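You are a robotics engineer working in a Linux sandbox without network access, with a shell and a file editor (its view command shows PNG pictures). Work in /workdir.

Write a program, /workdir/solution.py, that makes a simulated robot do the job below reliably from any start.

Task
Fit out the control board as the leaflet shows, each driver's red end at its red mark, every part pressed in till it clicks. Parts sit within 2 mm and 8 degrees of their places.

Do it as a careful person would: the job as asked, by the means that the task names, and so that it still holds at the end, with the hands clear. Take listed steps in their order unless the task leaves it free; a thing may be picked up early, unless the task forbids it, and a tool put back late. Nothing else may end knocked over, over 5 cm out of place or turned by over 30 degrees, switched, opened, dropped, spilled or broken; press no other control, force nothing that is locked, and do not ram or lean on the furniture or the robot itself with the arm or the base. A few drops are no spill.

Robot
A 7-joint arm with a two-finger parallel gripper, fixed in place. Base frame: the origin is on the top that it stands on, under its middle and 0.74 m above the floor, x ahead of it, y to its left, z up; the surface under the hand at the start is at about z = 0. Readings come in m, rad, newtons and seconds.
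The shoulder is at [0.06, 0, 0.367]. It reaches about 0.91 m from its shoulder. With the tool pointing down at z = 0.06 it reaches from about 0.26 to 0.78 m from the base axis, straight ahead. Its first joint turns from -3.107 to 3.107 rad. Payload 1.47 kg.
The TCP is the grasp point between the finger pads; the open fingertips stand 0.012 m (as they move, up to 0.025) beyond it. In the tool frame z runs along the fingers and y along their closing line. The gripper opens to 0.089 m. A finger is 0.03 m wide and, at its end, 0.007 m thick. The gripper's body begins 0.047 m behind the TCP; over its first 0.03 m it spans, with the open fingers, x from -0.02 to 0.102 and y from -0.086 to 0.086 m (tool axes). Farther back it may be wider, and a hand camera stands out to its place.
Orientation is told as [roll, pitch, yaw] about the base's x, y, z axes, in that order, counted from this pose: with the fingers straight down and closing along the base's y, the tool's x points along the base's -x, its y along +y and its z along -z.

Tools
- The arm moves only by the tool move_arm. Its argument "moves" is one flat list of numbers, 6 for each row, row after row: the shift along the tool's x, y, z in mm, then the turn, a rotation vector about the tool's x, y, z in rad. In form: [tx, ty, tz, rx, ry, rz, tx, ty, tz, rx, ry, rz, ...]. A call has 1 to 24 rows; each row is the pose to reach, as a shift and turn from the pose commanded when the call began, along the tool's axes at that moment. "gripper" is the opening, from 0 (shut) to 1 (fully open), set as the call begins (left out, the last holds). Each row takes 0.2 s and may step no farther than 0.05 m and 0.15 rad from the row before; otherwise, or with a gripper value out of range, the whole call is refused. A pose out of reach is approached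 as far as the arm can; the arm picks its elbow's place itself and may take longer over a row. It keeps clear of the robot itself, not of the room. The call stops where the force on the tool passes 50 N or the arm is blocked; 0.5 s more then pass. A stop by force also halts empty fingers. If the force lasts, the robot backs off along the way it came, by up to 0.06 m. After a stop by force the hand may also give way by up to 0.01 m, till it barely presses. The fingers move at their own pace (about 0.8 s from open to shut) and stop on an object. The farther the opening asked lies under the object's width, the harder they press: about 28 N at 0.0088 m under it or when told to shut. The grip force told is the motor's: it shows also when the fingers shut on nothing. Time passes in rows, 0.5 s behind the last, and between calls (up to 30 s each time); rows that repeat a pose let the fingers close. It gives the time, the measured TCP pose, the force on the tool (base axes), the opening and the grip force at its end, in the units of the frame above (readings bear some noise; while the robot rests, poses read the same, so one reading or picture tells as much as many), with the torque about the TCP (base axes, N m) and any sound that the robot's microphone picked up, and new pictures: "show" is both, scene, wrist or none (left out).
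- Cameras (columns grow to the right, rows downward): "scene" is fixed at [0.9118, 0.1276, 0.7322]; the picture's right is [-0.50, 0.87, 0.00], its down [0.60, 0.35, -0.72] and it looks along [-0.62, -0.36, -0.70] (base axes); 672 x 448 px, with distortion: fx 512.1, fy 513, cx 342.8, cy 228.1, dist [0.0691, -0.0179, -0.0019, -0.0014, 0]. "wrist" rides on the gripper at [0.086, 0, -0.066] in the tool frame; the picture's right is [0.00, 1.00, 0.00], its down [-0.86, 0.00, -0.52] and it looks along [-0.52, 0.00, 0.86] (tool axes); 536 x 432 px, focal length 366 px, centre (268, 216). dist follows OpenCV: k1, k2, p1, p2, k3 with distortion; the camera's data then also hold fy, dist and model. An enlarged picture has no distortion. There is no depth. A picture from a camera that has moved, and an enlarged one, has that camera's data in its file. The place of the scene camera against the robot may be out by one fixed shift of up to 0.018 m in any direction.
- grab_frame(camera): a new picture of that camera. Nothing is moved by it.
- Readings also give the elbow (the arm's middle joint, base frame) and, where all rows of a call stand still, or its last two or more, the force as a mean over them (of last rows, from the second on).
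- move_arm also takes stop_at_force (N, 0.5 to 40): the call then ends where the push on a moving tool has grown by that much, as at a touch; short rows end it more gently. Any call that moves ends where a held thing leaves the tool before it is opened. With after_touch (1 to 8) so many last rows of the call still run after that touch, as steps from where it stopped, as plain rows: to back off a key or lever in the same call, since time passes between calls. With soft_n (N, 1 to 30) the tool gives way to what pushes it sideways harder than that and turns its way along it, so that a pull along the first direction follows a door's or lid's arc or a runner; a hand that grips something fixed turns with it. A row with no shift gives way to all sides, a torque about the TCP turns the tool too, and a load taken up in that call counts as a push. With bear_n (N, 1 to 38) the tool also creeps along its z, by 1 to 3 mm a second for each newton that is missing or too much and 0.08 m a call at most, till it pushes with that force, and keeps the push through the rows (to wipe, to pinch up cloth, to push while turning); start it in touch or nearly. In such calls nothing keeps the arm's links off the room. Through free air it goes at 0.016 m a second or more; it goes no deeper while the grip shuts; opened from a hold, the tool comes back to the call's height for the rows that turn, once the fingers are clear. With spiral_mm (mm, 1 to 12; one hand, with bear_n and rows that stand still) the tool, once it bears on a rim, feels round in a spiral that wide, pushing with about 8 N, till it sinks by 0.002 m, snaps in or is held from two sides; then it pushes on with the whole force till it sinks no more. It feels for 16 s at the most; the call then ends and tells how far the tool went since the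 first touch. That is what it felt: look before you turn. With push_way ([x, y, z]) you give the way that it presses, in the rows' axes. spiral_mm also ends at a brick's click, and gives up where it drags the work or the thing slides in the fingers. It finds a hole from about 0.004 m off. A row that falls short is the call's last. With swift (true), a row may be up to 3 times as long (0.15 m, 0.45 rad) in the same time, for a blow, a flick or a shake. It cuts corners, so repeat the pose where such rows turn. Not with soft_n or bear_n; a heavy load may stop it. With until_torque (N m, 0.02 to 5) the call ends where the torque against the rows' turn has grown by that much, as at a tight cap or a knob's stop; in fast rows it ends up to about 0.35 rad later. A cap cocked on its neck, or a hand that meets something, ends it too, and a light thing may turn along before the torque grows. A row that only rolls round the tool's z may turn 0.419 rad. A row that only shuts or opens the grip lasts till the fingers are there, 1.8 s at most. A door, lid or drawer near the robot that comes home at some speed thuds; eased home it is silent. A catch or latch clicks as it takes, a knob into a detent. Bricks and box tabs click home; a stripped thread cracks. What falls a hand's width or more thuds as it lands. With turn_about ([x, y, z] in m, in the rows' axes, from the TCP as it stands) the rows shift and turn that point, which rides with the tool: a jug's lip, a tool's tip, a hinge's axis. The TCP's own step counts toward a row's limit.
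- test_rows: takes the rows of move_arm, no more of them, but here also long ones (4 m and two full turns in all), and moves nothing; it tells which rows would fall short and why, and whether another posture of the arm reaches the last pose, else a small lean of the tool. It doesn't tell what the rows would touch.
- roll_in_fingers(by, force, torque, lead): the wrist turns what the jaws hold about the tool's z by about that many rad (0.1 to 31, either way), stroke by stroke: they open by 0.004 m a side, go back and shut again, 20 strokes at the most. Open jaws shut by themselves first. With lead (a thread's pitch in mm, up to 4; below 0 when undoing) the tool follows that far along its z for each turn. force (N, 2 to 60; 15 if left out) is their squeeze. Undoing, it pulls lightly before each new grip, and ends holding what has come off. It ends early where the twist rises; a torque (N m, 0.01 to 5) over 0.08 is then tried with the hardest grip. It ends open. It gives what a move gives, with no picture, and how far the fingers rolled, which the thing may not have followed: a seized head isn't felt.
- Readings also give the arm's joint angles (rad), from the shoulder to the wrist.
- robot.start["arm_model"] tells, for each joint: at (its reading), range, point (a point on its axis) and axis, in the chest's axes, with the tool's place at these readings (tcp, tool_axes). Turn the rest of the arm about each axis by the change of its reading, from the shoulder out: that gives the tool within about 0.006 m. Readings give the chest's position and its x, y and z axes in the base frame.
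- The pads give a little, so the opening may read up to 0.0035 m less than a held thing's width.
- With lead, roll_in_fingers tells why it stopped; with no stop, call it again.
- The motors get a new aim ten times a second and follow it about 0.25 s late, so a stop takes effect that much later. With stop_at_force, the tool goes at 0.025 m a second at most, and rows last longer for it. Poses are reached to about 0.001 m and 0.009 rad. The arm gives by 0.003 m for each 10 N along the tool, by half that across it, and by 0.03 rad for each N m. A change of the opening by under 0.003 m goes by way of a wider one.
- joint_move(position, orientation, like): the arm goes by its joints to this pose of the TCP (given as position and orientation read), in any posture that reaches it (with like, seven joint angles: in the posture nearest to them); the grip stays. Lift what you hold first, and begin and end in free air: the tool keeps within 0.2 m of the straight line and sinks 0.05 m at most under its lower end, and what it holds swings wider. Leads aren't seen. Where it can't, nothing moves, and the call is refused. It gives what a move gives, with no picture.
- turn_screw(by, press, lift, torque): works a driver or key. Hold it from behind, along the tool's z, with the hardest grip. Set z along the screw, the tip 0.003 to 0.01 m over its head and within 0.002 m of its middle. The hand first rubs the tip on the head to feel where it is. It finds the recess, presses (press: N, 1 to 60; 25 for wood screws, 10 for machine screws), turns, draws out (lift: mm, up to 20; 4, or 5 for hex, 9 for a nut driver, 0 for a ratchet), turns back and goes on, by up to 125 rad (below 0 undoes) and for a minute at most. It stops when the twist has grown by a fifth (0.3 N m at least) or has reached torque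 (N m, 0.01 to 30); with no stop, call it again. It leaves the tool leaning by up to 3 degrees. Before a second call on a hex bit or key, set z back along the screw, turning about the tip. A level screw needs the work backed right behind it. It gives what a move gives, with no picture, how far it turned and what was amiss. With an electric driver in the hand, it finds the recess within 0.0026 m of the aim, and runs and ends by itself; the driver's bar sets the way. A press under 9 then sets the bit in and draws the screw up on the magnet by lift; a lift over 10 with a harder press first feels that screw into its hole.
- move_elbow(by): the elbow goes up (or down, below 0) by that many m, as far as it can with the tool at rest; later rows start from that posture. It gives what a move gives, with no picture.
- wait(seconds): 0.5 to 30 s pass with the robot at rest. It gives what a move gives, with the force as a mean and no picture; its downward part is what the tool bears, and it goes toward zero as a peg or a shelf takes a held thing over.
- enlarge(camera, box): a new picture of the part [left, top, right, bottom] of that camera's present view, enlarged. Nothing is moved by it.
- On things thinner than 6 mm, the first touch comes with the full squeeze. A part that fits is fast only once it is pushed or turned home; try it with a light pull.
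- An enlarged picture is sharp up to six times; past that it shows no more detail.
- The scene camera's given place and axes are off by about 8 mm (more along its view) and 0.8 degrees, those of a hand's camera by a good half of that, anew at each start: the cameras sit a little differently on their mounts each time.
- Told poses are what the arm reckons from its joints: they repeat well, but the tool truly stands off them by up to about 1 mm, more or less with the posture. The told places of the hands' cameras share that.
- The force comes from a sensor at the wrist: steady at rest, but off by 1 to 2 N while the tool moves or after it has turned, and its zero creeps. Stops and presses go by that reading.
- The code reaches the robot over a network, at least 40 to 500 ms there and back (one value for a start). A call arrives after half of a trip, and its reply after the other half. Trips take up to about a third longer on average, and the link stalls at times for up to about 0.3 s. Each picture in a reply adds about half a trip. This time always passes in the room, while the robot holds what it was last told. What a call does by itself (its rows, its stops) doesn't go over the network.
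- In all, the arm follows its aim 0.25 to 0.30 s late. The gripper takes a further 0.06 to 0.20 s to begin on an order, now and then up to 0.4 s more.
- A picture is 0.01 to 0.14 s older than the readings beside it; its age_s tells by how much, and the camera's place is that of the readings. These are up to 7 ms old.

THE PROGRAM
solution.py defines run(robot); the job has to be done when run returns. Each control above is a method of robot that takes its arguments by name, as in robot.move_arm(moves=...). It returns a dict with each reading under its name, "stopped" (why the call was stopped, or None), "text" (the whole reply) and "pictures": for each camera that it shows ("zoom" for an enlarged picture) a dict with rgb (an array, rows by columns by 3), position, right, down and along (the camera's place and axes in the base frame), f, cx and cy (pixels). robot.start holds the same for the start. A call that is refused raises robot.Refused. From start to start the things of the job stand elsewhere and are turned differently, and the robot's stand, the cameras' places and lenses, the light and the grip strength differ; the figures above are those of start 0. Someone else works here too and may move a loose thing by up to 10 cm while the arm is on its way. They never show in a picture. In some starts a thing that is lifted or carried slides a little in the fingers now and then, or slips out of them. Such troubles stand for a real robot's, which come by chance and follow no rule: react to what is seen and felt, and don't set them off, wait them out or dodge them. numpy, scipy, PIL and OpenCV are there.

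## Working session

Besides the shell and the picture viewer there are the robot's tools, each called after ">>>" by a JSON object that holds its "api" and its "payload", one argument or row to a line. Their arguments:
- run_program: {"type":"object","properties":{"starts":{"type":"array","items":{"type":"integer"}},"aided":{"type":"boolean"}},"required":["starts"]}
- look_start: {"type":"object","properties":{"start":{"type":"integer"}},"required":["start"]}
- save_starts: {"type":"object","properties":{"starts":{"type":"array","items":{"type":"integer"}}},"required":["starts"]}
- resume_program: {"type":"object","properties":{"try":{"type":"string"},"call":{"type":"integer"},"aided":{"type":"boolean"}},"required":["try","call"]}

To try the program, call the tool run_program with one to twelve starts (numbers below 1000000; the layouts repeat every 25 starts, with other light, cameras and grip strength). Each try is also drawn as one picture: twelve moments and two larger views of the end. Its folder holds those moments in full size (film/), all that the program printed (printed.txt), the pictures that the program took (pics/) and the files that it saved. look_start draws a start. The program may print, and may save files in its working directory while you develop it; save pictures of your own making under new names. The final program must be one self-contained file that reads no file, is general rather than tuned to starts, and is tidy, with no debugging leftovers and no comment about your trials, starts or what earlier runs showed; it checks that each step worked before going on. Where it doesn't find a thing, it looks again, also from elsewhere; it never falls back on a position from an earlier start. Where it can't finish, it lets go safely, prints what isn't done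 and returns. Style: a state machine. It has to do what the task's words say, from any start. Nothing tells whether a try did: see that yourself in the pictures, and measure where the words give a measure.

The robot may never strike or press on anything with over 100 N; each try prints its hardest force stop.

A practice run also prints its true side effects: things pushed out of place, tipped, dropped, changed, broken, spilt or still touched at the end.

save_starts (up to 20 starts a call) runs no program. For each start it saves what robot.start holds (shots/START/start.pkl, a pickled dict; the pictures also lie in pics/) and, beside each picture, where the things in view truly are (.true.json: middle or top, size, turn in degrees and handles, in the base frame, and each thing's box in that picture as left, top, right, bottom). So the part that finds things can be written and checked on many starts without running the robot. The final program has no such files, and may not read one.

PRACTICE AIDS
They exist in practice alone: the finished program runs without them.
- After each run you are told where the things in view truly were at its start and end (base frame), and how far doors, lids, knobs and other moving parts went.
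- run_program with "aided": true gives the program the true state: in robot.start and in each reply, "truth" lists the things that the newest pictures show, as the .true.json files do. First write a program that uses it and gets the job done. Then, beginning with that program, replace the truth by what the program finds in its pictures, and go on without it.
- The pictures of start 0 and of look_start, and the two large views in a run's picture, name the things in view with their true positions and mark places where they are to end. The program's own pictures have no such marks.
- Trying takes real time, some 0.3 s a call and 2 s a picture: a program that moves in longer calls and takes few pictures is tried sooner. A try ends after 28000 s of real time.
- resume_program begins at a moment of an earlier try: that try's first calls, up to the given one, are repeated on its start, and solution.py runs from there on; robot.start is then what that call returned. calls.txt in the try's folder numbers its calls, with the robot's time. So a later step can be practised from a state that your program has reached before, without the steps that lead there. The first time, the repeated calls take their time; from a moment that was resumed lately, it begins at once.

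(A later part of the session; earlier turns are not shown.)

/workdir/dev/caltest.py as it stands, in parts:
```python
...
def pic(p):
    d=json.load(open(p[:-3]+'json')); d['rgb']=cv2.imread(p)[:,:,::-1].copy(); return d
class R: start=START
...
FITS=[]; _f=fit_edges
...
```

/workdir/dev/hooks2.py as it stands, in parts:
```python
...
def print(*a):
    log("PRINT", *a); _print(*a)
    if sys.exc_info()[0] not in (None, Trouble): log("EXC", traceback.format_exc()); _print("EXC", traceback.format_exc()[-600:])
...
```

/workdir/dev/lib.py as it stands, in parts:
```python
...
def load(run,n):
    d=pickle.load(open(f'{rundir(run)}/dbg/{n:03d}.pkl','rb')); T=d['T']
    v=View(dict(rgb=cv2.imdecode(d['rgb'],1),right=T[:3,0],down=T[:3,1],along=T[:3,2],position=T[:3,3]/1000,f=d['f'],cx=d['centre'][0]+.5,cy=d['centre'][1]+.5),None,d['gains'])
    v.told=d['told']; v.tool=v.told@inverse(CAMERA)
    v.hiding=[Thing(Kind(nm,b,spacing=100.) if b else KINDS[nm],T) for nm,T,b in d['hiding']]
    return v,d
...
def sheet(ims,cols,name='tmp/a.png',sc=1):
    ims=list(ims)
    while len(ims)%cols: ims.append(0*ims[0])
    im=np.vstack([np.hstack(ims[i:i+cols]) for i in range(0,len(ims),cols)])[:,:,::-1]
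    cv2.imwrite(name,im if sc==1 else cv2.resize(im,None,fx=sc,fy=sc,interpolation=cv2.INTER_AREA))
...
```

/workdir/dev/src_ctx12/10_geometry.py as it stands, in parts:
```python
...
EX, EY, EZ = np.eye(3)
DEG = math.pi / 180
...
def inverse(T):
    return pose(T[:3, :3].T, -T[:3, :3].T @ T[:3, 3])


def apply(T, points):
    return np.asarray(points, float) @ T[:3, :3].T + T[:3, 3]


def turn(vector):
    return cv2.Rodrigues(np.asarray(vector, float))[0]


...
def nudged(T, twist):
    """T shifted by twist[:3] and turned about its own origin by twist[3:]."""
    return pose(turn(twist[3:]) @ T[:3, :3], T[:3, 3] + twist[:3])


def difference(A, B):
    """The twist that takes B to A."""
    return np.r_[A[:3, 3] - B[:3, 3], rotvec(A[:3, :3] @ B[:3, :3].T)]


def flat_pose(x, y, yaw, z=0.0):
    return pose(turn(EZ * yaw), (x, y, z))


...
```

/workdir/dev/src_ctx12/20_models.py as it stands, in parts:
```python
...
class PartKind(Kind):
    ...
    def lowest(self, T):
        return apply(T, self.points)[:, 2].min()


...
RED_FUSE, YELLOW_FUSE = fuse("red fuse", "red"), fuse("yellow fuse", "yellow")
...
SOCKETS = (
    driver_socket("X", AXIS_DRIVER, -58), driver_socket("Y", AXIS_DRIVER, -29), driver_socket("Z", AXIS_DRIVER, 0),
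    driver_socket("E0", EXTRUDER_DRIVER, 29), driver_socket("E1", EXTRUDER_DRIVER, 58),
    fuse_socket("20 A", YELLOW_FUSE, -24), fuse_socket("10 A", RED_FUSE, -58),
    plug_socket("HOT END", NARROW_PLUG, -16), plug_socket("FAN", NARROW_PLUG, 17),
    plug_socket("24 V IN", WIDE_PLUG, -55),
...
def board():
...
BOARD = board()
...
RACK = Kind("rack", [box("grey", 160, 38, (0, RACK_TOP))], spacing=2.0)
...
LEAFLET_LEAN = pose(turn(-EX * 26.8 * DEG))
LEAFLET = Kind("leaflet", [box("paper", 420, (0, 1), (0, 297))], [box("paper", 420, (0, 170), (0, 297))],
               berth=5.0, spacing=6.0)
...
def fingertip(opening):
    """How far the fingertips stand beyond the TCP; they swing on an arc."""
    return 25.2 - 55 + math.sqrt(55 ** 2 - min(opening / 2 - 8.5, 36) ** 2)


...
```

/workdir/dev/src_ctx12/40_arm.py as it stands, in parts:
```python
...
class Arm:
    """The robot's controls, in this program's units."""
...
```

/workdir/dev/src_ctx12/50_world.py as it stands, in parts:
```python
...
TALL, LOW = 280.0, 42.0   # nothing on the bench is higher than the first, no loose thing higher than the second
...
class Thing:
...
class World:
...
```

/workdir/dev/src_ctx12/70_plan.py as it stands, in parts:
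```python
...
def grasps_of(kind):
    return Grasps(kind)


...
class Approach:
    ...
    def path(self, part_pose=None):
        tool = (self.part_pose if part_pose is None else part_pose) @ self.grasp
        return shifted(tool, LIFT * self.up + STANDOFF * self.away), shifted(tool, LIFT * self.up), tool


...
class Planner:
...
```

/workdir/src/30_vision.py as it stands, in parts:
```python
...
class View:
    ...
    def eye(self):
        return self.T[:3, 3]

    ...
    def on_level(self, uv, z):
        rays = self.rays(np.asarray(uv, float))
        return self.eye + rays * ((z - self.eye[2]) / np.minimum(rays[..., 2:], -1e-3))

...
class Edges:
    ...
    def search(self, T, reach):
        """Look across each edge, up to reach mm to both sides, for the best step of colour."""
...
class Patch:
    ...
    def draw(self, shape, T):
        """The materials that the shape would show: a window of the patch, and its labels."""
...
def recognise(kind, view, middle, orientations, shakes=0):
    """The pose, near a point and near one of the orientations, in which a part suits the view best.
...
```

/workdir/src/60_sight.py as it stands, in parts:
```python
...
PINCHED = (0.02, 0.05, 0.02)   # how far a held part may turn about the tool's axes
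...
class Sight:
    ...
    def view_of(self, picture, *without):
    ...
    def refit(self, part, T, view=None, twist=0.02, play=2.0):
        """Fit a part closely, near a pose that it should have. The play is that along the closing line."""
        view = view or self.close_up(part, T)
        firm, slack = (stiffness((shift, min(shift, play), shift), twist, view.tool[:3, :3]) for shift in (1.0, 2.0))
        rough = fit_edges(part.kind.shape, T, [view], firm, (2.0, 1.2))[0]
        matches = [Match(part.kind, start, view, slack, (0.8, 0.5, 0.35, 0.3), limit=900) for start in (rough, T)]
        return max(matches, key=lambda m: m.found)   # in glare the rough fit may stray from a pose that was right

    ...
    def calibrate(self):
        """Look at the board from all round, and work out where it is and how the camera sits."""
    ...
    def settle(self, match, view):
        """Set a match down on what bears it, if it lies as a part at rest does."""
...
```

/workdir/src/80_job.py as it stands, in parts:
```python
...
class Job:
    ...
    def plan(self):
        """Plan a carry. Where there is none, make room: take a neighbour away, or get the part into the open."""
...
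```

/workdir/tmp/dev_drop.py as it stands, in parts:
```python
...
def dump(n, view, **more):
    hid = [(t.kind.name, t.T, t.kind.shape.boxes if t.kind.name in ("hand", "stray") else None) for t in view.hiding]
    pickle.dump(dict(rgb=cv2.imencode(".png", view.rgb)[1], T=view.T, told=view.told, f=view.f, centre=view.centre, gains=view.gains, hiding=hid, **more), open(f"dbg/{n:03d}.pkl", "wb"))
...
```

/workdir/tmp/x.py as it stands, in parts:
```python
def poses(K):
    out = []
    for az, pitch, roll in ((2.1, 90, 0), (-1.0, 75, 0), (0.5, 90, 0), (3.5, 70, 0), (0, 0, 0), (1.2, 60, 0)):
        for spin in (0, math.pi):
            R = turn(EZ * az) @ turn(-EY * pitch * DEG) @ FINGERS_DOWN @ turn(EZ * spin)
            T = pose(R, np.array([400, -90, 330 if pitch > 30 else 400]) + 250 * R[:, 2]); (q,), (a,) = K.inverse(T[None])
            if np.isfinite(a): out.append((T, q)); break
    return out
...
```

View /workdir/tmp/a.png

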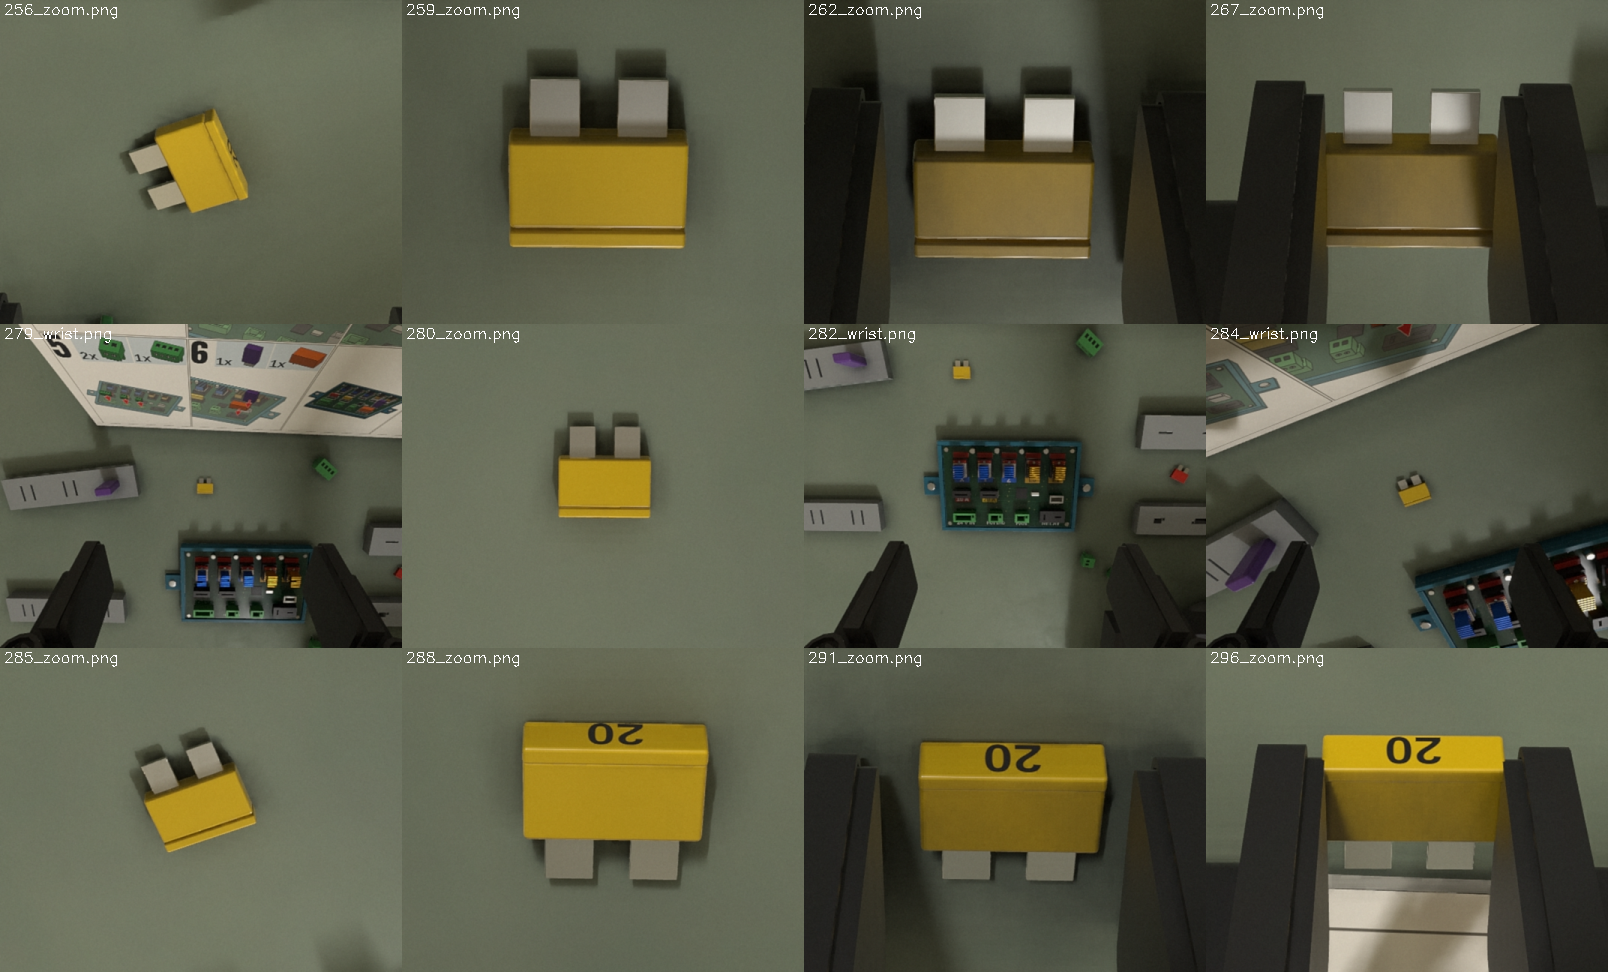

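```bash
cd /workdir && export OMP_NUM_THREADS=1 OPENBLAS_NUM_THREADS=1 && ls runs/044_start119/pics | grep png | sort -n | head -22 | tr '\n' ' '; grep -m6 "board (\|leaflet (\|calib \|leaffit" runs/043_start119/log.txt; cat > dev/t119.py <<'E'
exec(open('/workdir/dev/caltest.py').read().split("if __name__")[0])
run='/workdir/runs/044_start119'
P=sorted(glob.glob(run+'/pics/*_zoom.png'),key=lambda p:int(os.path.basename(p).split('_')[0]))
log=open('/workdir/runs/043_start119/log.txt').read()
m=re.search(r'board \((\S+) (\S+) \S+\) yaw (\S+) tilt \S+ gains \[(.*?)\]',log)
w=World(Arm(R())); s=Sight(w); s.gains=np.array(m.group(4).split(),float)
w.board=Thing(BOARD,flat_pose(float(m.group(1)),float(m.group(2)),float(m.group(3))*DEG))
m=re.search(r"leaflet \('\((\S+) (\S+) (\S+)\) yaw (\S+)",log)
W=sorted(p for p in glob.glob(run+'/pics/0[0-9][0-9]_wrist.png') if p>P[0])[:1]
w.leaflet=Thing(LEAFLET,flat_pose(float(m.group(1)),float(m.group(2)),float(m.group(4))*DEG)@LEAFLET_LEAN); w.leaflet.views=[s.view_of(pic(p),w.board) for p in W]
it=iter(P[1:7]); nxt=[None]
def look(*a,**k): nxt[0]=next(it,None); return nxt[0] is not None
s.look_at=look; s.zoom=lambda point,size,*without: s.view_of(pic(nxt[0]),*without)
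print(s.calibrate(), w.board.T[:3,3], difference(s.correction,np.eye(4))*[1,1,1,1e3,1e3,1e3], ' '.join('%.2f'%f[2] for f in FITS[6::7]))
pickle.dump((s.correction,s.gains,w.board.T),open('/workdir/tmp/c119.pkl','wb'))
E
python3 dev/t119.py; cat runs/044_start119/pics/267_zoom.json; sed -n 140,242p src/20_models.py; sed -n 1,75p src/40_arm.py
```

```text
000_scene.png 000_wrist.png 003_wrist.png 004_zoom.png 007_wrist.png 009_zoom.png 012_zoom.png 014_zoom.png 017_zoom.png 020_zoom.png 022_zoom.png 025_wrist.png 026_zoom.png 027_zoom.png 028_zoom.png 029_zoom.png 030_zoom.png 032_zoom.png 033_zoom.png 035_wrist.png 036_zoom.png 037_zoom.png     7 board (273.0 334.2 0.0) yaw -90.5 tilt 0.0 gains [1.23 1.25 1.25]
   11    leaffit [468.51 288.81   0.06] s 0.50 1.0855574284389444
   11 leaflet ('(468.5 288.8 0.1) yaw -92.4 tilt 26.9', array([564.93, 284.81,  -0.1 ]))
   34 calib True (276.2 315.3 -7.0) yaw -90.1 tilt 0.1 [-9.45  5.6  -2.69 -2.32 -5.41 -8.49]
True [269.76 330.08  -1.33] [ -3.11  -2.54 -14.85  -2.15  -3.6   -9.76] 0.86 0.84 0.86 0.86 0.85 0.86
{"position": [0.4711, 0.2038, 0.1448], "right": [0.0056, -1.0, -0.0067], "down": [-0.8954, -0.008, 0.4452], "along": [-0.4453, 0.0035, -0.8954], "f": 1611.0, "cx": 230.5, "cy": -105.8, "age_s": 0.028}                       for dx, dy, wide, deep in holes]


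def driver_socket(name, kind, x):
    return Socket(name, kind, x, 27, (18.07, 23.25, 8.36), "black", [(dx, 0, 2.35, 19.8) for dx in (-6.35, 6.35)])


def fuse_socket(name, kind, x):
    return Socket(name, kind, x, -6, (22.07, 9.09, 9.86), "black", [(0, 0, 16.0, 2.27)])


def plug_socket(name, kind, x):
    half = kind.shape.high[0]
    return Socket(name, kind, x, -36, (2 * half + 4.27, 11.1, 10.93), "green",
                  [(-1.41, 0, 2 * half - 3.29, 7.38), (half - 0.91, 2.0, 2.9, 3.85)])


# In the order of the leaflet's steps.
SOCKETS = (
    driver_socket("X", AXIS_DRIVER, -58), driver_socket("Y", AXIS_DRIVER, -29), driver_socket("Z", AXIS_DRIVER, 0),
    driver_socket("E0", EXTRUDER_DRIVER, 29), driver_socket("E1", EXTRUDER_DRIVER, 58),
    fuse_socket("20 A", YELLOW_FUSE, -24), fuse_socket("10 A", RED_FUSE, -58),
    plug_socket("HOT END", NARROW_PLUG, -16), plug_socket("FAN", NARROW_PLUG, 17),
    plug_socket("24 V IN", WIDE_PLUG, -55),
    Socket("RELAY", RELAY, 55, -35, (31.05, 15.07, 7.92), "black", [(-10, 0, 2.3, 8.4), (7, 0, 8.4, 2.3)]),
    Socket("USB", STICK, 58, -10, (16.06, 8.9, 12.9), "metal", [(0, 0, 13.5, 6.0)]),
)


def board():
    def label(colour, x, y):
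        return box(colour, span(x, 18.1), y, (PCB_TOP, PCB_TOP + FILM))

    rim = (0.3, PCB_TOP + 1.65)
    boxes = [box("pcb", 162, 106, (0.3, PCB_TOP)), box("black", span(16, 14), span(-6, 14), (0.3, PCB_TOP + 1.35))]
    boxes += [b for socket in SOCKETS for b in socket.boxes]
    for k, x in enumerate(range(-58, 59, 29)):
        boxes += [label("blue" if k < 3 else "yellow", x, (7.37, 14.48)),
                  box("red", span(x, 18.0), (38.68, 44.56), (PCB_TOP, PCB_TOP + 2.7))]
    boxes += [label("red", -58, (-18.57, -11.46)), label("yellow", -24, (-18.57, -11.46))]
    for side in (-1, 1):
        boxes += [box("teal", 171.9, span(side * 55.48, 4.95), rim, 0.5),
                  box("teal", span(side * 83.47, 4.95), 106, rim, 0.5),
                  box("teal", span(side * 97, 22), 23.85, (0.3, 4.65), 0.5)]
    solid = [b for b in boxes if min(np.subtract(b[2], b[1])) > 2 * FILM]
    solid += [box("metal", span(x, 7), span(48.5, 7), (0, PCB_TOP + 11)) for x in (-43.5, -14.5, 14.5, 43.5)]
    solid += [box("metal", span(x, 11), 11, (0, 8)) for x in (-99, 99)]
    solid += [box("metal", span(x, 6), span(y, 6), (0, PCB_TOP + 2.5)) for x in (-75, 75) for y in (-47, 47)]
    solid += [box("metal", span(32, 10), span(-5.9, 5), (0, PCB_TOP + 4))]
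    return Kind("board", boxes, solid, spacing=1.5)


BOARD = board()
TABLE = Solid.of([box("none", 4000, 4000, (-100, 0))], 0.3)
RACK_TOP = 15.0
RACK = Kind("rack", [box("grey", 160, 38, (0, RACK_TOP))], spacing=2.0)

# The leaflet's frame lies in the middle of its foot, z up its face, which leans back.
LEAFLET_LEAN = pose(turn(-EX * 26.8 * DEG))
LEAFLET = Kind("leaflet", [box("paper", 420, (0, 1), (0, 297))], [box("paper", 420, (0, 170), (0, 297))],
               berth=5.0, spacing=6.0)

# What tells a thing from above: a material, its height, the likeness granted to what cannot be seen,
# and rectangles (weight, x, y) that add up.
FOOTPRINTS = {
    BOARD: ("teal", PCB_TOP, 0.0, [(-0.3, 200, 144), (1.3, 174, 118), (-1.15, 158, 102), (0.6, (86, 108), 24),
                                   (0.6, (-108, -86), 24)]),
    RACK: ("grey", RACK_TOP, 0.5, [(-0.6, 180, 58), (1.6, 160, 38)]),
    LEAFLET: ("paper", 0.0, 0.5, [(-0.7, 480, 40), (1.7, 420, (0, 20))]),
}

# In the base frame: the robot's own plate, foot, column and pole.
STAND = Kind("stand", [box("black", 274, (-130, 210), (67, 101)), box("grey", 220, 110, (0, 67)),
                       box("grey", 184, 184, (0, 67)), box("grey", 110, 220, (0, 67)),
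                       box("white", span(60, 104), 104, (101, 330)), box("white", (-50, 10), 70, (101, 170)),
                       box("black", span(-80, 60), span(150, 60), (0, 1200))], berth=3.0, spacing=50.0)

# In the board's frame: the part of the bench that belongs to this job. The arm stays inside FENCE.
WORK_AREA = np.array([[-430, -300], [520, 300]])
FENCE = Kind("fence", [box("none", 3000, (390, 500), (0, 1500)), box("none", (610, 700), 3000, (0, 1500)),
                       box("none", (-1500, -545), (180, 400), (0, 285)), box("none", (-1500, -520), 3000, (0, 70))],
             spacing=1e3)


def fingertip(opening):
    """How far the fingertips stand beyond the TCP; they swing on an arc."""
    return 25.2 - 55 + math.sqrt(55 ** 2 - min(opening / 2 - 8.5, 36) ** 2)


@functools.cache
def hand(opening, sweep=0):
    """The gripper with its camera, in the tool's frame, and the room that it takes to open by sweep more."""
    inner, tip = opening / 2, fingertip(opening)
    fingers, berths = [], []
    for side in (-1, 1):
        for x, outer, z, berth in ((30, 6, (-38, 0), 0.0), (17, 15, (-45, -6), 0.0), (26, 24, (-72, -38), 1.0),
                                   (14, 52, (-95, -53), 1.5)):
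            fingers.append(box("black", x, sorted((side * inner, side * (inner + outer + sweep / 2))), np.add(z, tip)))
            berths.append(berth)
    body = [box("white", 50, 102, (-80, -46)), box("white", 76, 104, (-200, -80)),
            box("black", (-57, -30), 35, (-115, -75)), box("black", (70, 92), 28, (-84, -52)),
            box("black", (90, 103), 28, (-84, -59)), box("black", (30, 80), 14, (-128, -70))]
    return Kind("hand", fingers, fingers + body, berth=np.r_[berths, [2.5] * len(body)], spacing=100.0)

# ----------------------------------------------------------------------------
# The arm.
# ----------------------------------------------------------------------------

FINGERS_DOWN = np.diag([-1.0, 1.0, -1.0])
CAMERA_TILT = 0.544
CAMERA = pose(np.column_stack([EY, (-math.cos(CAMERA_TILT), 0, -math.sin(CAMERA_TILT)),
                               (-math.sin(CAMERA_TILT), 0, math.cos(CAMERA_TILT))]), (86.2, 0, -65.1))
WIDEST = 88.9
GIVE = 0.3   # mm that the arm yields for each N along the tool


class Kinematics:
    """Joint angles to poses and back, for many at once."""

    LEVER = 200.0   # mm that count as much as one rad
    # Balls that cover the elbow, the forearm with its bow, and the wrist. Each lies at a joint, shifted
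    # along the axes of the last three joints, and has a radius.
    BALLS = np.array([(4, 0, 0, 0, 75), (7, 0, 0, 0, 48), (7, 0, 0, -50, 48), (7, 0, 0, -101, 52), (6, 0, 15, 0, 52)]
                     + [(6, -back, 0, 0, 52) for back in (220, 275, 330)]
                     + [(6, -back, -side, 0, 45) for back, side in ((0, 50), (50, 60), (100, 55), (160, 25))])

    def __init__(self, start):
        model = start["arm_model"]
        chest = pose(np.array(start["chest axes"]).T, 1000 * np.array(start["chest position"]))
        self.rest, self.limits = np.array(model["at"]), np.array(model["range"]).T + [[0.15], [-0.15]]
        self.limits[0, 3], self.limits[1, 3] = 0.62, self.limits[1, 3] + 0.05
        self.axes = unit(np.array(model["axis"]) @ chest[:3, :3].T)
        self.points = apply(chest, 1000 * np.array(model["point"]))
        self.tool = chest @ pose(np.array(model["tool_axes"]).T, 1000 * np.array(model["tcp"]))
        self.tool[:3, :3] = turn(rotvec(self.tool[:3, :3]))

    def forward(self, joints):
        """The tool's poses, and the joints' points and axes."""
        R, t, points, axes = np.eye(3), np.zeros((len(joints), 3)), [], []
        for axis, point, angle in zip(self.axes, self.points, (joints - self.rest).T):
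            K = np.cross(np.eye(3), axis)
            points.append(R @ point + t)
            R = R @ (np.eye(3) + np.sin(angle)[:, None, None] * K + (1 - np.cos(angle))[:, None, None] * (K @ K))
            t = points[-1] - R @ point
            axes.append(R @ axis)
        poses = np.tile(np.eye(4), (len(joints), 1, 1))
        poses[:, :3, :3], poses[:, :3, 3] = R, t
        return poses @ self.tool, np.stack(points, 1), np.stack(axes, 1)

    def balls(self, joints):
        """The middles of the balls in each posture, and their radii."""
        _, points, axes = self.forward(joints)
        return points[:, self.BALLS[:, 0] - 1] + self.BALLS[:, 1:4] @ axes[:, 4:], self.BALLS[:, 4]

    def inverse(self, goals, near=None):
        """Joint angles for the goals, with the elbow up or else near a given posture, and how
        awkward each is (infinite if it is out of reach)."""
        joints = np.zeros((len(goals), 7))
        if near is None:
            wrist = goals[:, :3, 3] - 240 * goals[:, :3, 2] - self.points[0]
            joints[:] = (0, 0.4, 0, 1.8, 0, 0.9, 0)
            joints[:, 0] = np.arctan2(wrist[:, 1], wrist[:, 0])
            miss = rotvec(goals[:, :3, :3].transpose(0, 2, 1) @ self.forward(joints)[0][:, :3, :3])
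            joints[:, 6] = wrap(-miss[:, 2])
            liked, liking = np.zeros(7), np.array([0, 0, 60, 0, 8, 0, 0])
        else:
            joints[:] = liked = near
            liking = np.full(7, 10)
        for step in range(28):
            poses, points, axes = self.forward(joints)
            miss = np.c_[goals[:, :3, 3] - poses[:, :3, 3],
                         self.LEVER * rotvec(goals[:, :3, :3] @ poses[:, :3, :3].transpose(0, 2, 1))]
            jacobian = np.concatenate([np.cross(axes, poses[:, None, :3, 3] - points), self.LEVER * axes], 2)
            beyond = joints - np.clip(joints, *self.limits)
            if near is None and step < 14:
                joints[:, 6], beyond[:, 6] = wrap(joints[:, 6]), 0
            barrier, damping = 3000.0 * (beyond != 0), 4000.0 * 0.7 ** step + 20
            normal = jacobian @ jacobian.transpose(0, 2, 1) + np.eye(7) * (liking + barrier + damping)[:, None]
```

```bash
cd /workdir && export OMP_NUM_THREADS=1 OPENBLAS_NUM_THREADS=1 && cat > dev/t119b.py <<'E'
exec(open('/workdir/dev/caltest.py').read().split("if __name__")[0])
run='/workdir/runs/044_start119'
w=World(Arm(R())); s=Sight(w); s.correction,s.gains,B=pickle.load(open('/workdir/tmp/c119.pkl','rb')); w.board=Thing(BOARD,B)
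k=YELLOW_FUSE
def V(n,op):
    w.arm.opening=op
    v=s.view_of(pic(f'{run}/pics/{n:03d}_zoom.png')); return v
ims=[]
for seq in ((256,259,262,267),(285,288,291,296)):
  v=V(seq[0],50)
  m=recognise(k,v,v.on_level((268,216),3),[turn(EZ*yaw)@T[:3,:3] for T,_ in k.rests for yaw in np.arange(24)*15*DEG])
  print('free',apply(m.T,k.shape.middle),m.support,k.lowest(m.T)); m=s.settle(m,v); print('settled',apply(m.T,k.shape.middle),m.support,k.lowest(m.T))
  part=Thing(k,m.T); ims.append(draw(v,[(k.shape,m.T)]))
  v=V(seq[1],26); m=s.refit(part,part.T,v,twist=.03); print('far',apply(m.T,k.shape.middle),m.support,m.quality,m.followed,k.lowest(m.T)); part.T=m.T; ims.append(draw(v,[(k.shape,m.T)]))
  v=V(seq[2],26); m=s.refit(part,part.T,v); print('near',apply(m.T,k.shape.middle),m.support,m.quality,m.followed,k.lowest(m.T), 'in tool',apply(inverse(v.tool)@m.T,k.shape.middle)); ims.append(draw(v,[(k.shape,m.T)]))
  g=inverse(v.tool)@m.T; g[1,3]=0
  v=V(seq[3],18)
  for play in (1.0,2.0):
    m=s.refit(part,v.tool@g,v,PINCHED,play); print('grip',play,m.support,m.found,m.quality,apply(inverse(v.tool)@m.T,k.shape.middle))
  ims.append(draw(v,[(k.shape,m.T)]))
sheet(ims,4,sc=.8)
E
python3 dev/t119b.py
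```

```text
free [396.59 204.23   1.05] 0.8849029502328282 -1.3001962938523768
settled [396.37 203.64   2.07] 0.8227626494168209 -0.13481584818402248
far [397.15 204.34   1.11] 0.8590997154805788 0.8983716414607013 True -1.204638969840965
near [397.12 204.33   0.43] 0.7928387897095658 0.7551709268535429 True -1.9428088905118113 in tool [ 4.91 -0.44 22.51]
grip 1.0 0.7046805251347068 66.04970562087607 0.6289308196689116 [ 4.64  0.11 22.71]
grip 2.0 0.7087829432977573 66.43422527529879 0.6304794240268123 [ 4.64  0.11 22.71]
free [408.05 384.87   0.76] 0.864979333627771 -1.4907524587428818
settled [408.87 384.62   2.08] 0.7943365304300801 -0.12734374902843015
far [407.49 385.16   0.61] 0.9288974591800072 0.9331568193897107 True -1.61530254494986
near [407.37 385.02   0.32] 0.9600355923590823 0.9435821920714448 True -1.9402082087407677 in tool [ 7.44  0.77 22.13]
grip 1.0 0.8956312299152618 69.90401749488619 0.9000388140352954 [ 6.86  0.15 22.69]
grip 2.0 0.8954917458458663 69.89313076326988 0.8999034372660708 [ 6.86  0.15 22.69]
```

View /workdir/tmp/a.png

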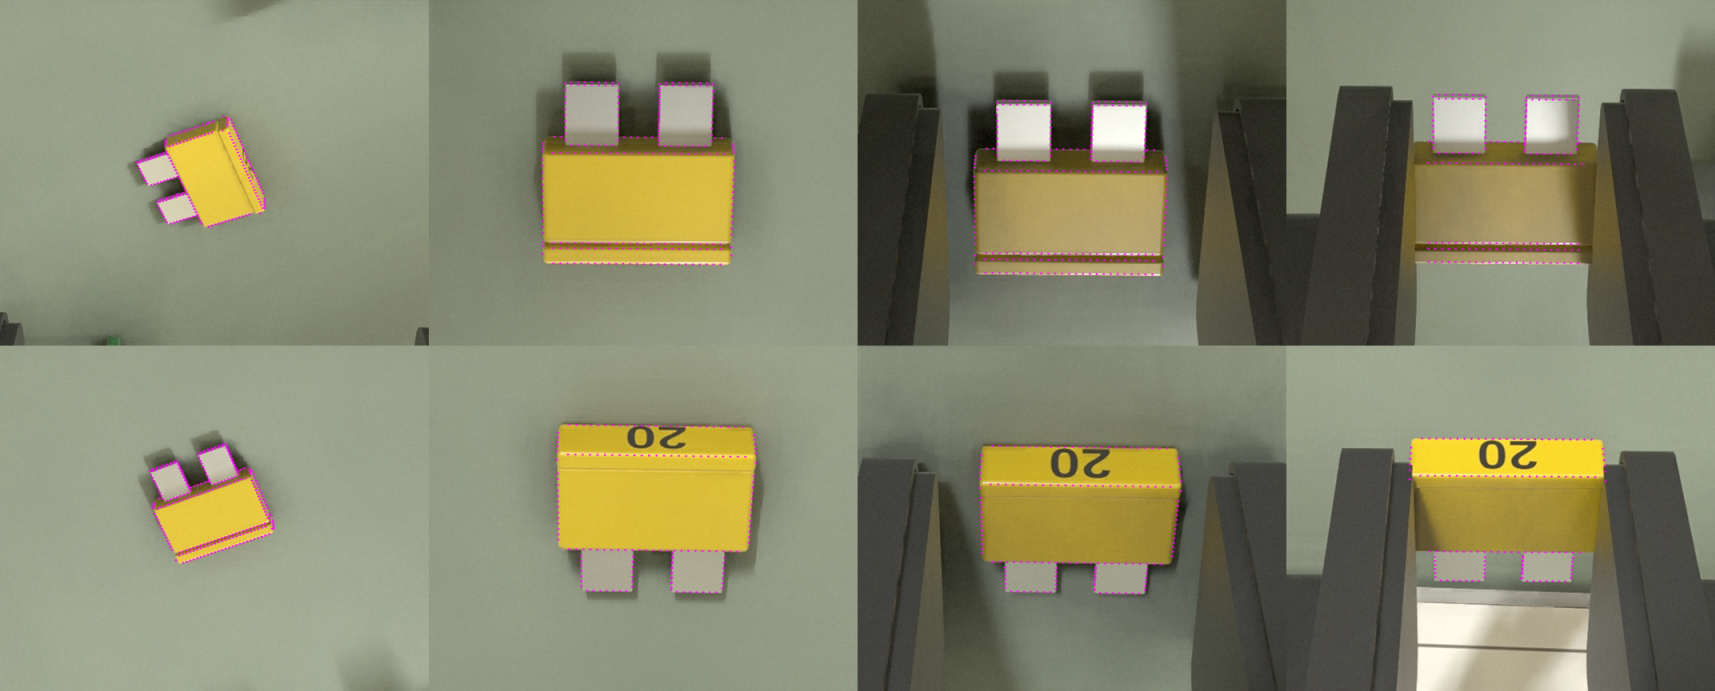

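```bash
cd /workdir && export OMP_NUM_THREADS=1 OPENBLAS_NUM_THREADS=1 && cat > dev/t119c.py <<'E'
exec(open('/workdir/dev/caltest.py').read().split("if __name__")[0])
run='/workdir/runs/044_start119'
w=World(Arm(R())); s=Sight(w); s.correction,s.gains,B=pickle.load(open('/workdir/tmp/c119.pkl','rb')); w.board=Thing(BOARD,B)
w.leaflet=Thing(LEAFLET,flat_pose(473,300,-92*DEG)@LEAFLET_LEAN); w.unknown=LOW
w.racks=[Thing(RACK,flat_pose(x,y,-90*DEG)) for x,y in ((230,575),(230,85),(340,95),(410,530))]
k=YELLOW_FUSE; P=Planner(w); sock=SOCKETS[5]
def V(n,op):
    w.arm.opening=op
    v=s.view_of(pic(f'{run}/pics/{n:03d}_zoom.png')); return v
def dd(a,b): return (difference(a,b)*[1,1,1,1/DEG,1/DEG,1/DEG]).round(1)
for seq in ((256,259,262,267),(285,288,291,296)):
  v=V(seq[0],50)
  m=recognise(k,v,v.on_level((268,216),3),[turn(EZ*yaw)@T[:3,:3] for T,_ in k.rests for yaw in np.arange(24)*15*DEG])
  m=s.settle(m,v); part=Thing(k,m.T); T0=m.T
  v=V(seq[1],26); m=s.refit(part,part.T,v,twist=.03); part.T=m.T; print('far-first',dd(m.T,T0))
  v=V(seq[2],26); m=s.refit(part,part.T,v); print('near-far',dd(m.T,part.T))
  G=grasps_of(k); used=inverse(part.T)@v.tool
  e=np.array([np.linalg.norm(dd(p,used)) for p in G.poses]); g=e.argmin(); planned=inverse(G.poses[g]); print('grasp',g,dd(G.poses[g],used),G.width[g],'tool',v.tool[:3,3],v.tool[:3,2],'tip z',apply(v.tool,[(x,0,fingertip(26)) for x in (-15,15)])[:,2])
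  seen=inverse(v.tool)@m.T
  grip=nudged(planned,difference(seen,planned)*[1,0,1,0,1,0]); print('seen-planned',dd(seen,planned))
  v=V(seq[3],18); m=s.refit(part,v.tool@grip,v,PINCHED,1.0); part.grip=inverse(v.tool)@m.T; print('grip-planned',dd(part.grip,planned),m.support)
  w.held=part
  for goal in (sock,None):
    t=time.time(); c=P.plan(part,goal,3,19.0); print(goal and goal.name,c and (c.final,c.leaving.part_pose[:3,3]),time.time()-t)
  w.held=None
E
python3 dev/t119c.py
```

```text
far-first [ 0.8  0.7 -0.9  0.2 -0.7 -0.1]
near-far [-0.  -0.  -0.6 -0.2 -0.6  0. ]
grasp 3676 [ 0.3 -0.6 -1.8  0.1  0.  -0.3] 19.0 tool [390.32 203.89  22.44] [ 0.08 -0.   -1.  ] tip z [-3.76 -1.22]
seen-planned [ 1.7 -0.4  0.3  0.1  0.5  0. ]
grip-planned [ 1.4  0.1  0.4  0.1  1.3 -0. ] 0.7072718348733744
20 A None 3.1796934604644775
None None 2.557846784591675
far-first [-1.4  0.6 -1.5 -0.  -0.2  0.1]
near-far [-0.1 -0.1 -0.3 -0.  -0.2 -0.1]
grasp 2715 [-0.8  0.2  1.5 -0.1 -0.1 -0.2] 19.0 tool [413.11 384.35  22.96] [ 0.08 -0.   -1.  ] tip z [-0.84 -3.13]
seen-planned [ 1.7  0.8 -0.1 -0.1 -0.1  0.2]
grip-planned [ 1.1  0.1  0.4  0.3 -0.4  0.1] 0.8972931455882103
20 A None 2.2517142295837402
None None 1.5341475009918213
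```

>>> {"api": "save_starts", "payload": {
  "starts": [119]
}}

```text
shots/119: start.pkl, pics/000_scene.true.json, pics/000_wrist.true.json
```

```bash
cd /workdir && sed -n 75,162p src/40_arm.py; grep -h " calib " runs/0[34]*/log.txt | awk '{$1="";print}' | sed 's/yaw.*tilt//' | tail -45
```

```text
            normal = jacobian @ jacobian.transpose(0, 2, 1) + np.eye(7) * (liking + barrier + damping)[:, None]
            pull = (jacobian @ miss[..., None])[..., 0] - liking * (joints - liked) - barrier * beyond
            change = np.linalg.solve(normal, pull[..., None])[..., 0]
            joints += change / np.maximum(np.abs(change).max(1, keepdims=True) / 0.5, 1)
        ease = np.linalg.svd(jacobian, compute_uv=False)[:, -1]
        awkward = np.abs(joints[:, 2]) + 0.2 * np.abs(joints[:, 4]) + 15 / np.maximum(ease, 1)
        reached = (np.linalg.norm(miss, axis=1) < 1.5) & (np.abs(beyond).max(1) < 0.05) & (ease > 10)
        return joints, np.where(reached, awkward, np.inf)


class Trouble(Exception):
    """A step did not work."""


class Arm:
    """The robot's controls, in this program's units."""

    def __init__(self, robot):
        self.robot, self.kinematics = robot, Kinematics(robot.start)
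        self.clicks = 0        # how many have been heard
        self.note(robot.start)
        self.aim = self.tool   # the commanded pose
        self.asked = WIDEST    # the commanded opening

    def note(self, reply):
        R = Rotation.from_euler("xyz", reply["orientation"]).as_matrix() @ FINGERS_DOWN
        self.tool = pose(R, 1000 * np.array(reply["position"]))
        self.joints, self.opening = np.array(reply["joint angles"]), 1000 * reply["gripper_width"]
        self.force, self.stopped, self.text = np.array(reply["ft_force"]), reply["stopped"], reply["text"]
        self.laden = self.opening > 2 and reply["gripper_force"] > 1.5   # the fingers press on something
        self.clicks += bool(re.search(r"heard:.*(snap|click)", self.text))

    def rows(self, poses):
        local = [inverse(self.aim) @ T for T in poses]
        return [float(x) for T in local for x in np.r_[T[:3, 3], rotvec(T[:3, :3])]]

    def slide(self, *goals, step=20.0, **options):
        """Go through the goals in straight lines, step mm to a row. Tells whether it got there."""
        path = [self.aim]
        for goal in goals:
            start, twist = path[-1], difference(goal, path[-1])
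            count = math.ceil(max(np.linalg.norm(twist[:3]) / step, np.linalg.norm(twist[3:]) / 0.08, 1e-3))
            path += [nudged(start, twist * (k + 1) / count) for k in range(count)]
        for first in range(1, len(path), 24):
            piece = path[first:first + 24]
            self.note(self.robot.move_arm(moves=self.rows(piece), **options))
            if self.stopped:
                self.aim = self.reached_on(path[first - 1:first + 24])
                return False
            self.aim = piece[-1]
        if np.linalg.norm(self.aim[:3, 3] - self.tool[:3, 3]) > 3 + 1.5 * GIVE * np.linalg.norm(self.force):
            self.aim = self.tool
            return False
        return True

    def reached_on(self, path):
        """The place on a path that the tool has come to."""
        fine = [nudged(a, difference(b, a) * share) for a, b in zip(path, path[1:]) for share in np.linspace(0, 1, 11)]
        nearest = min(fine, key=lambda T: np.linalg.norm(T[:3, 3] - self.tool[:3, 3]))
        return nearest if np.linalg.norm(nearest[:3, 3] - self.tool[:3, 3]) < 2.5 else self.tool

    def swing(self, goal, joints):
        """Go by the joints. Tells whether the robot took the order."""
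        angles = Rotation.from_matrix(goal[:3, :3] @ FINGERS_DOWN).as_euler("xyz")
        try:
            self.note(self.robot.joint_move(position=(goal[:3, 3] / 1000).tolist(), orientation=angles.tolist(),
                                            like=joints.tolist()))
        except self.robot.Refused:
            return False
        self.aim = self.tool if self.stopped else goal
        if self.stopped or np.linalg.norm(goal[:3, 3] - self.tool[:3, 3]) > 6:
            raise Trouble(f"the arm did not get through ({self.stopped})")
        return True

    def grip(self, opening):
        if abs(opening - self.asked) > 0.5:
            self.asked = min(opening, WIDEST)
            self.note(self.robot.move_arm(moves=[0.0] * 18, gripper=self.asked / WIDEST))
            for _ in range(3):
                before = self.opening
                if abs(before - self.asked) < 1.0:
                    break
                self.rest()
                if abs(self.opening - before) < 0.5:
                    break

    def rest(self):
        self.note(self.robot.wait(seconds=0.5))
 calib True (220.9 -470.0 -0.4)  0.0 [-3.55 2.18 0.34 -7.51 9.52 2.46]
 calib True (270.3 230.3 -0.8)  0.2 [-4.93 -2.6 -5.52 -1.24 3.64 -5.77]
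 calib True (382.6 -142.4 -0.5)  0.1 [ 5.56 4.29 3.57 -14.19 3.24 2.75]
 calib True (487.6 -176.5 -0.7)  0.0 [-0.67 -2.13 8.34 -2.22 -2.76 -2.8 ]
 calib True (353.1 42.5 -0.5)  0.1 [-1.81 4.72 6.08 -0.47 2.77 2.33]
 calib True (269.5 329.7 -0.5)  0.1 [-2.02 2.14 -2. -3.24 -8.61 -9.54]
 calib True (270.2 230.3 -1.0)  0.2 [-4.84 -2.76 -5.39 -1.31 3.1 -5.02]
 calib True (424.7 43.1 -0.9)  0.1 [ 1.57 3.41 -2.55 2.21 -0.88 2.7 ]
 calib True (523.4 -142.2 -0.5)  0.1 [ 2.7 0.91 -7.19 -0.13 -2.98 -2.67]
 calib True (452.8 -70.9 -0.5)  0.1 [-3.47 -0.61 -2.7 -3.86 0.51 -6.39]
 calib True (523.4 -141.6 -0.8)  0.1 [ 0.54 6.45 0.35 1.96 -5.99 -3.03]
 calib True (269.4 129.9 -0.7)  0.1 [ 1.01 -2.5 8.98 -1.48 -3.54 5.35]
 calib True (270.5 230.3 -0.7)  0.0 [ 0.74 2.4 -3.31 -3.1 -5.19 4.65]
 calib True (523.5 -142.2 -0.4)  0.1 [ 2.64 0.99 -7.27 -0.08 -2.75 -2.75]
 calib True (452.5 -142.1 -0.5)  0.1 [-1.09 -0.84 -4.79 -7.15 5.8 -1.29]
 calib True (282.8 -98.9 -0.6)  0.1 [ 1.78 2.89 -6.16 5.43 -5.25 -1.31]
 calib True (269.5 -369.9 -0.5)  0.2 [-1.73 -2.32 -3.47 -6.15 -0.61 4.41]
 calib True (417.3 -35.0 -0.6)  0.0 [ 0.34 -1.74 -5.2 -5.62 5.88 -1.98]
 calib True (270.7 329.8 -1.1)  0.0 [-1.12 -2.01 0.31 0.93 -3.98 -1.5 ]
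 calib True (523.4 -212.9 -0.5)  0.1 [-1.41 5.08 6.1 6.38 6.74 -3.68]
 calib True (522.9 -141.9 -0.6)  0.0 [-1.27 -0.62 5.04 5.7 -1.84 -3.05]
 calib True (169.8 -420.2 -0.6)  0.1 [-0.77 -0.2 -4.04 -1.13 -2.81 -3.63]
 calib True (329.7 -269.6 -0.6)  0.1 [ 2.45 -5.29 -5.08 -9.34 -0.85 -3.64]
 calib True (311.2 71.0 -0.5)  0.1 [-2.46 1.98 -5.94 7.93 -0.57 -4.46]
 calib True (417.1 -176.6 -1.0)  0.1 [-1.53 4.17 11.04 2.63 0.14 -1.97]
 calib True (270.2 229.9 -0.9)  0.1 [-2.49 -5.58 1.97 -4.88 6.95 4.63]
 calib True (423.8 113.1 -0.5)  0.1 [-1.12 -0.04 2.72 -0.17 -3.63 -3.71]
 calib True (219.1 -469.9 -0.5)  0.1 [ 2.36 -1.42 -6.72 -1.82 3.62 -1.91]
 calib True (353.6 42.2 -0.7)  0.1 [ 1.56 0.86 -4.11 -2.88 -3.92 2.44]
 calib True (424.9 113.6 -0.8)  0.1 [-0.16 3.94 3.5 1.15 4.78 -7.07]
 calib True (219.1 -469.9 -0.6)  0.1 [ 2.79 -1.51 -6.62 -2.15 2.13 -0.07]
 calib True (269.9 329.8 -0.4)  0.1 [-2.96 -0.99 -4.01 1.12 -0.61 2.9 ]
 calib True (270.7 230.2 -0.7)  0.0 [ -2.39 -3.34 6.16 8.71 -2.34 -15.31]
 calib True (424.4 43.0 -0.5)  0.1 [ 2.8 0.66 3.27 -8.41 3.35 0.62]
 calib True (523.3 -142.1 -0.7)  0.1 [ 0.93 -2.71 5.59 -1.51 2.41 0.04]
 calib True (381.3 -141.3 -0.5)  0.1 [ 1.85 -0.79 -5.04 -0.44 -3.29 1.28]
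 calib True (452.8 -70.9 -0.7)  0.0 [ 5.69 -0.44 -6.34 0.57 -9.76 -3.97]
 calib True (523.6 -141.5 -0.6)  0.0 [-2.33 0.3 3.14 2.36 0.13 -4.47]
 calib True (219.2 -469.9 -0.5)  0.0 [ 2.35 -1.38 -6.69 -1.8 3.96 -1.9 ]
 calib True (416.5 -35.4 -0.3)  0.1 [-0.99 -4.47 6.25 3.18 -9.81 -5.42]
 calib True (276.2 315.3 -7.0)  0.1 [-9.45 5.6 -2.69 -2.32 -5.41 -8.49]
 calib True (522.7 -141.8 -0.8)  0.1 [-1.5 2.86 -5.71 2.14 -0.88 8.25]
 calib True (170.2 -420.0 -0.4)  0.1 [ 0.58 -0.73 6.48 -8.04 7.43 -12.42]
 calib True (424.6 113.2 -0.3)  0.0 [-3.43 5.27 6.94 2.36 -0.64 -5.72]
 calib True (330.6 -270.2 -0.5)  0.1 [-1.42 3.19 -2.92 0.18 -2.35 -5.61]
```

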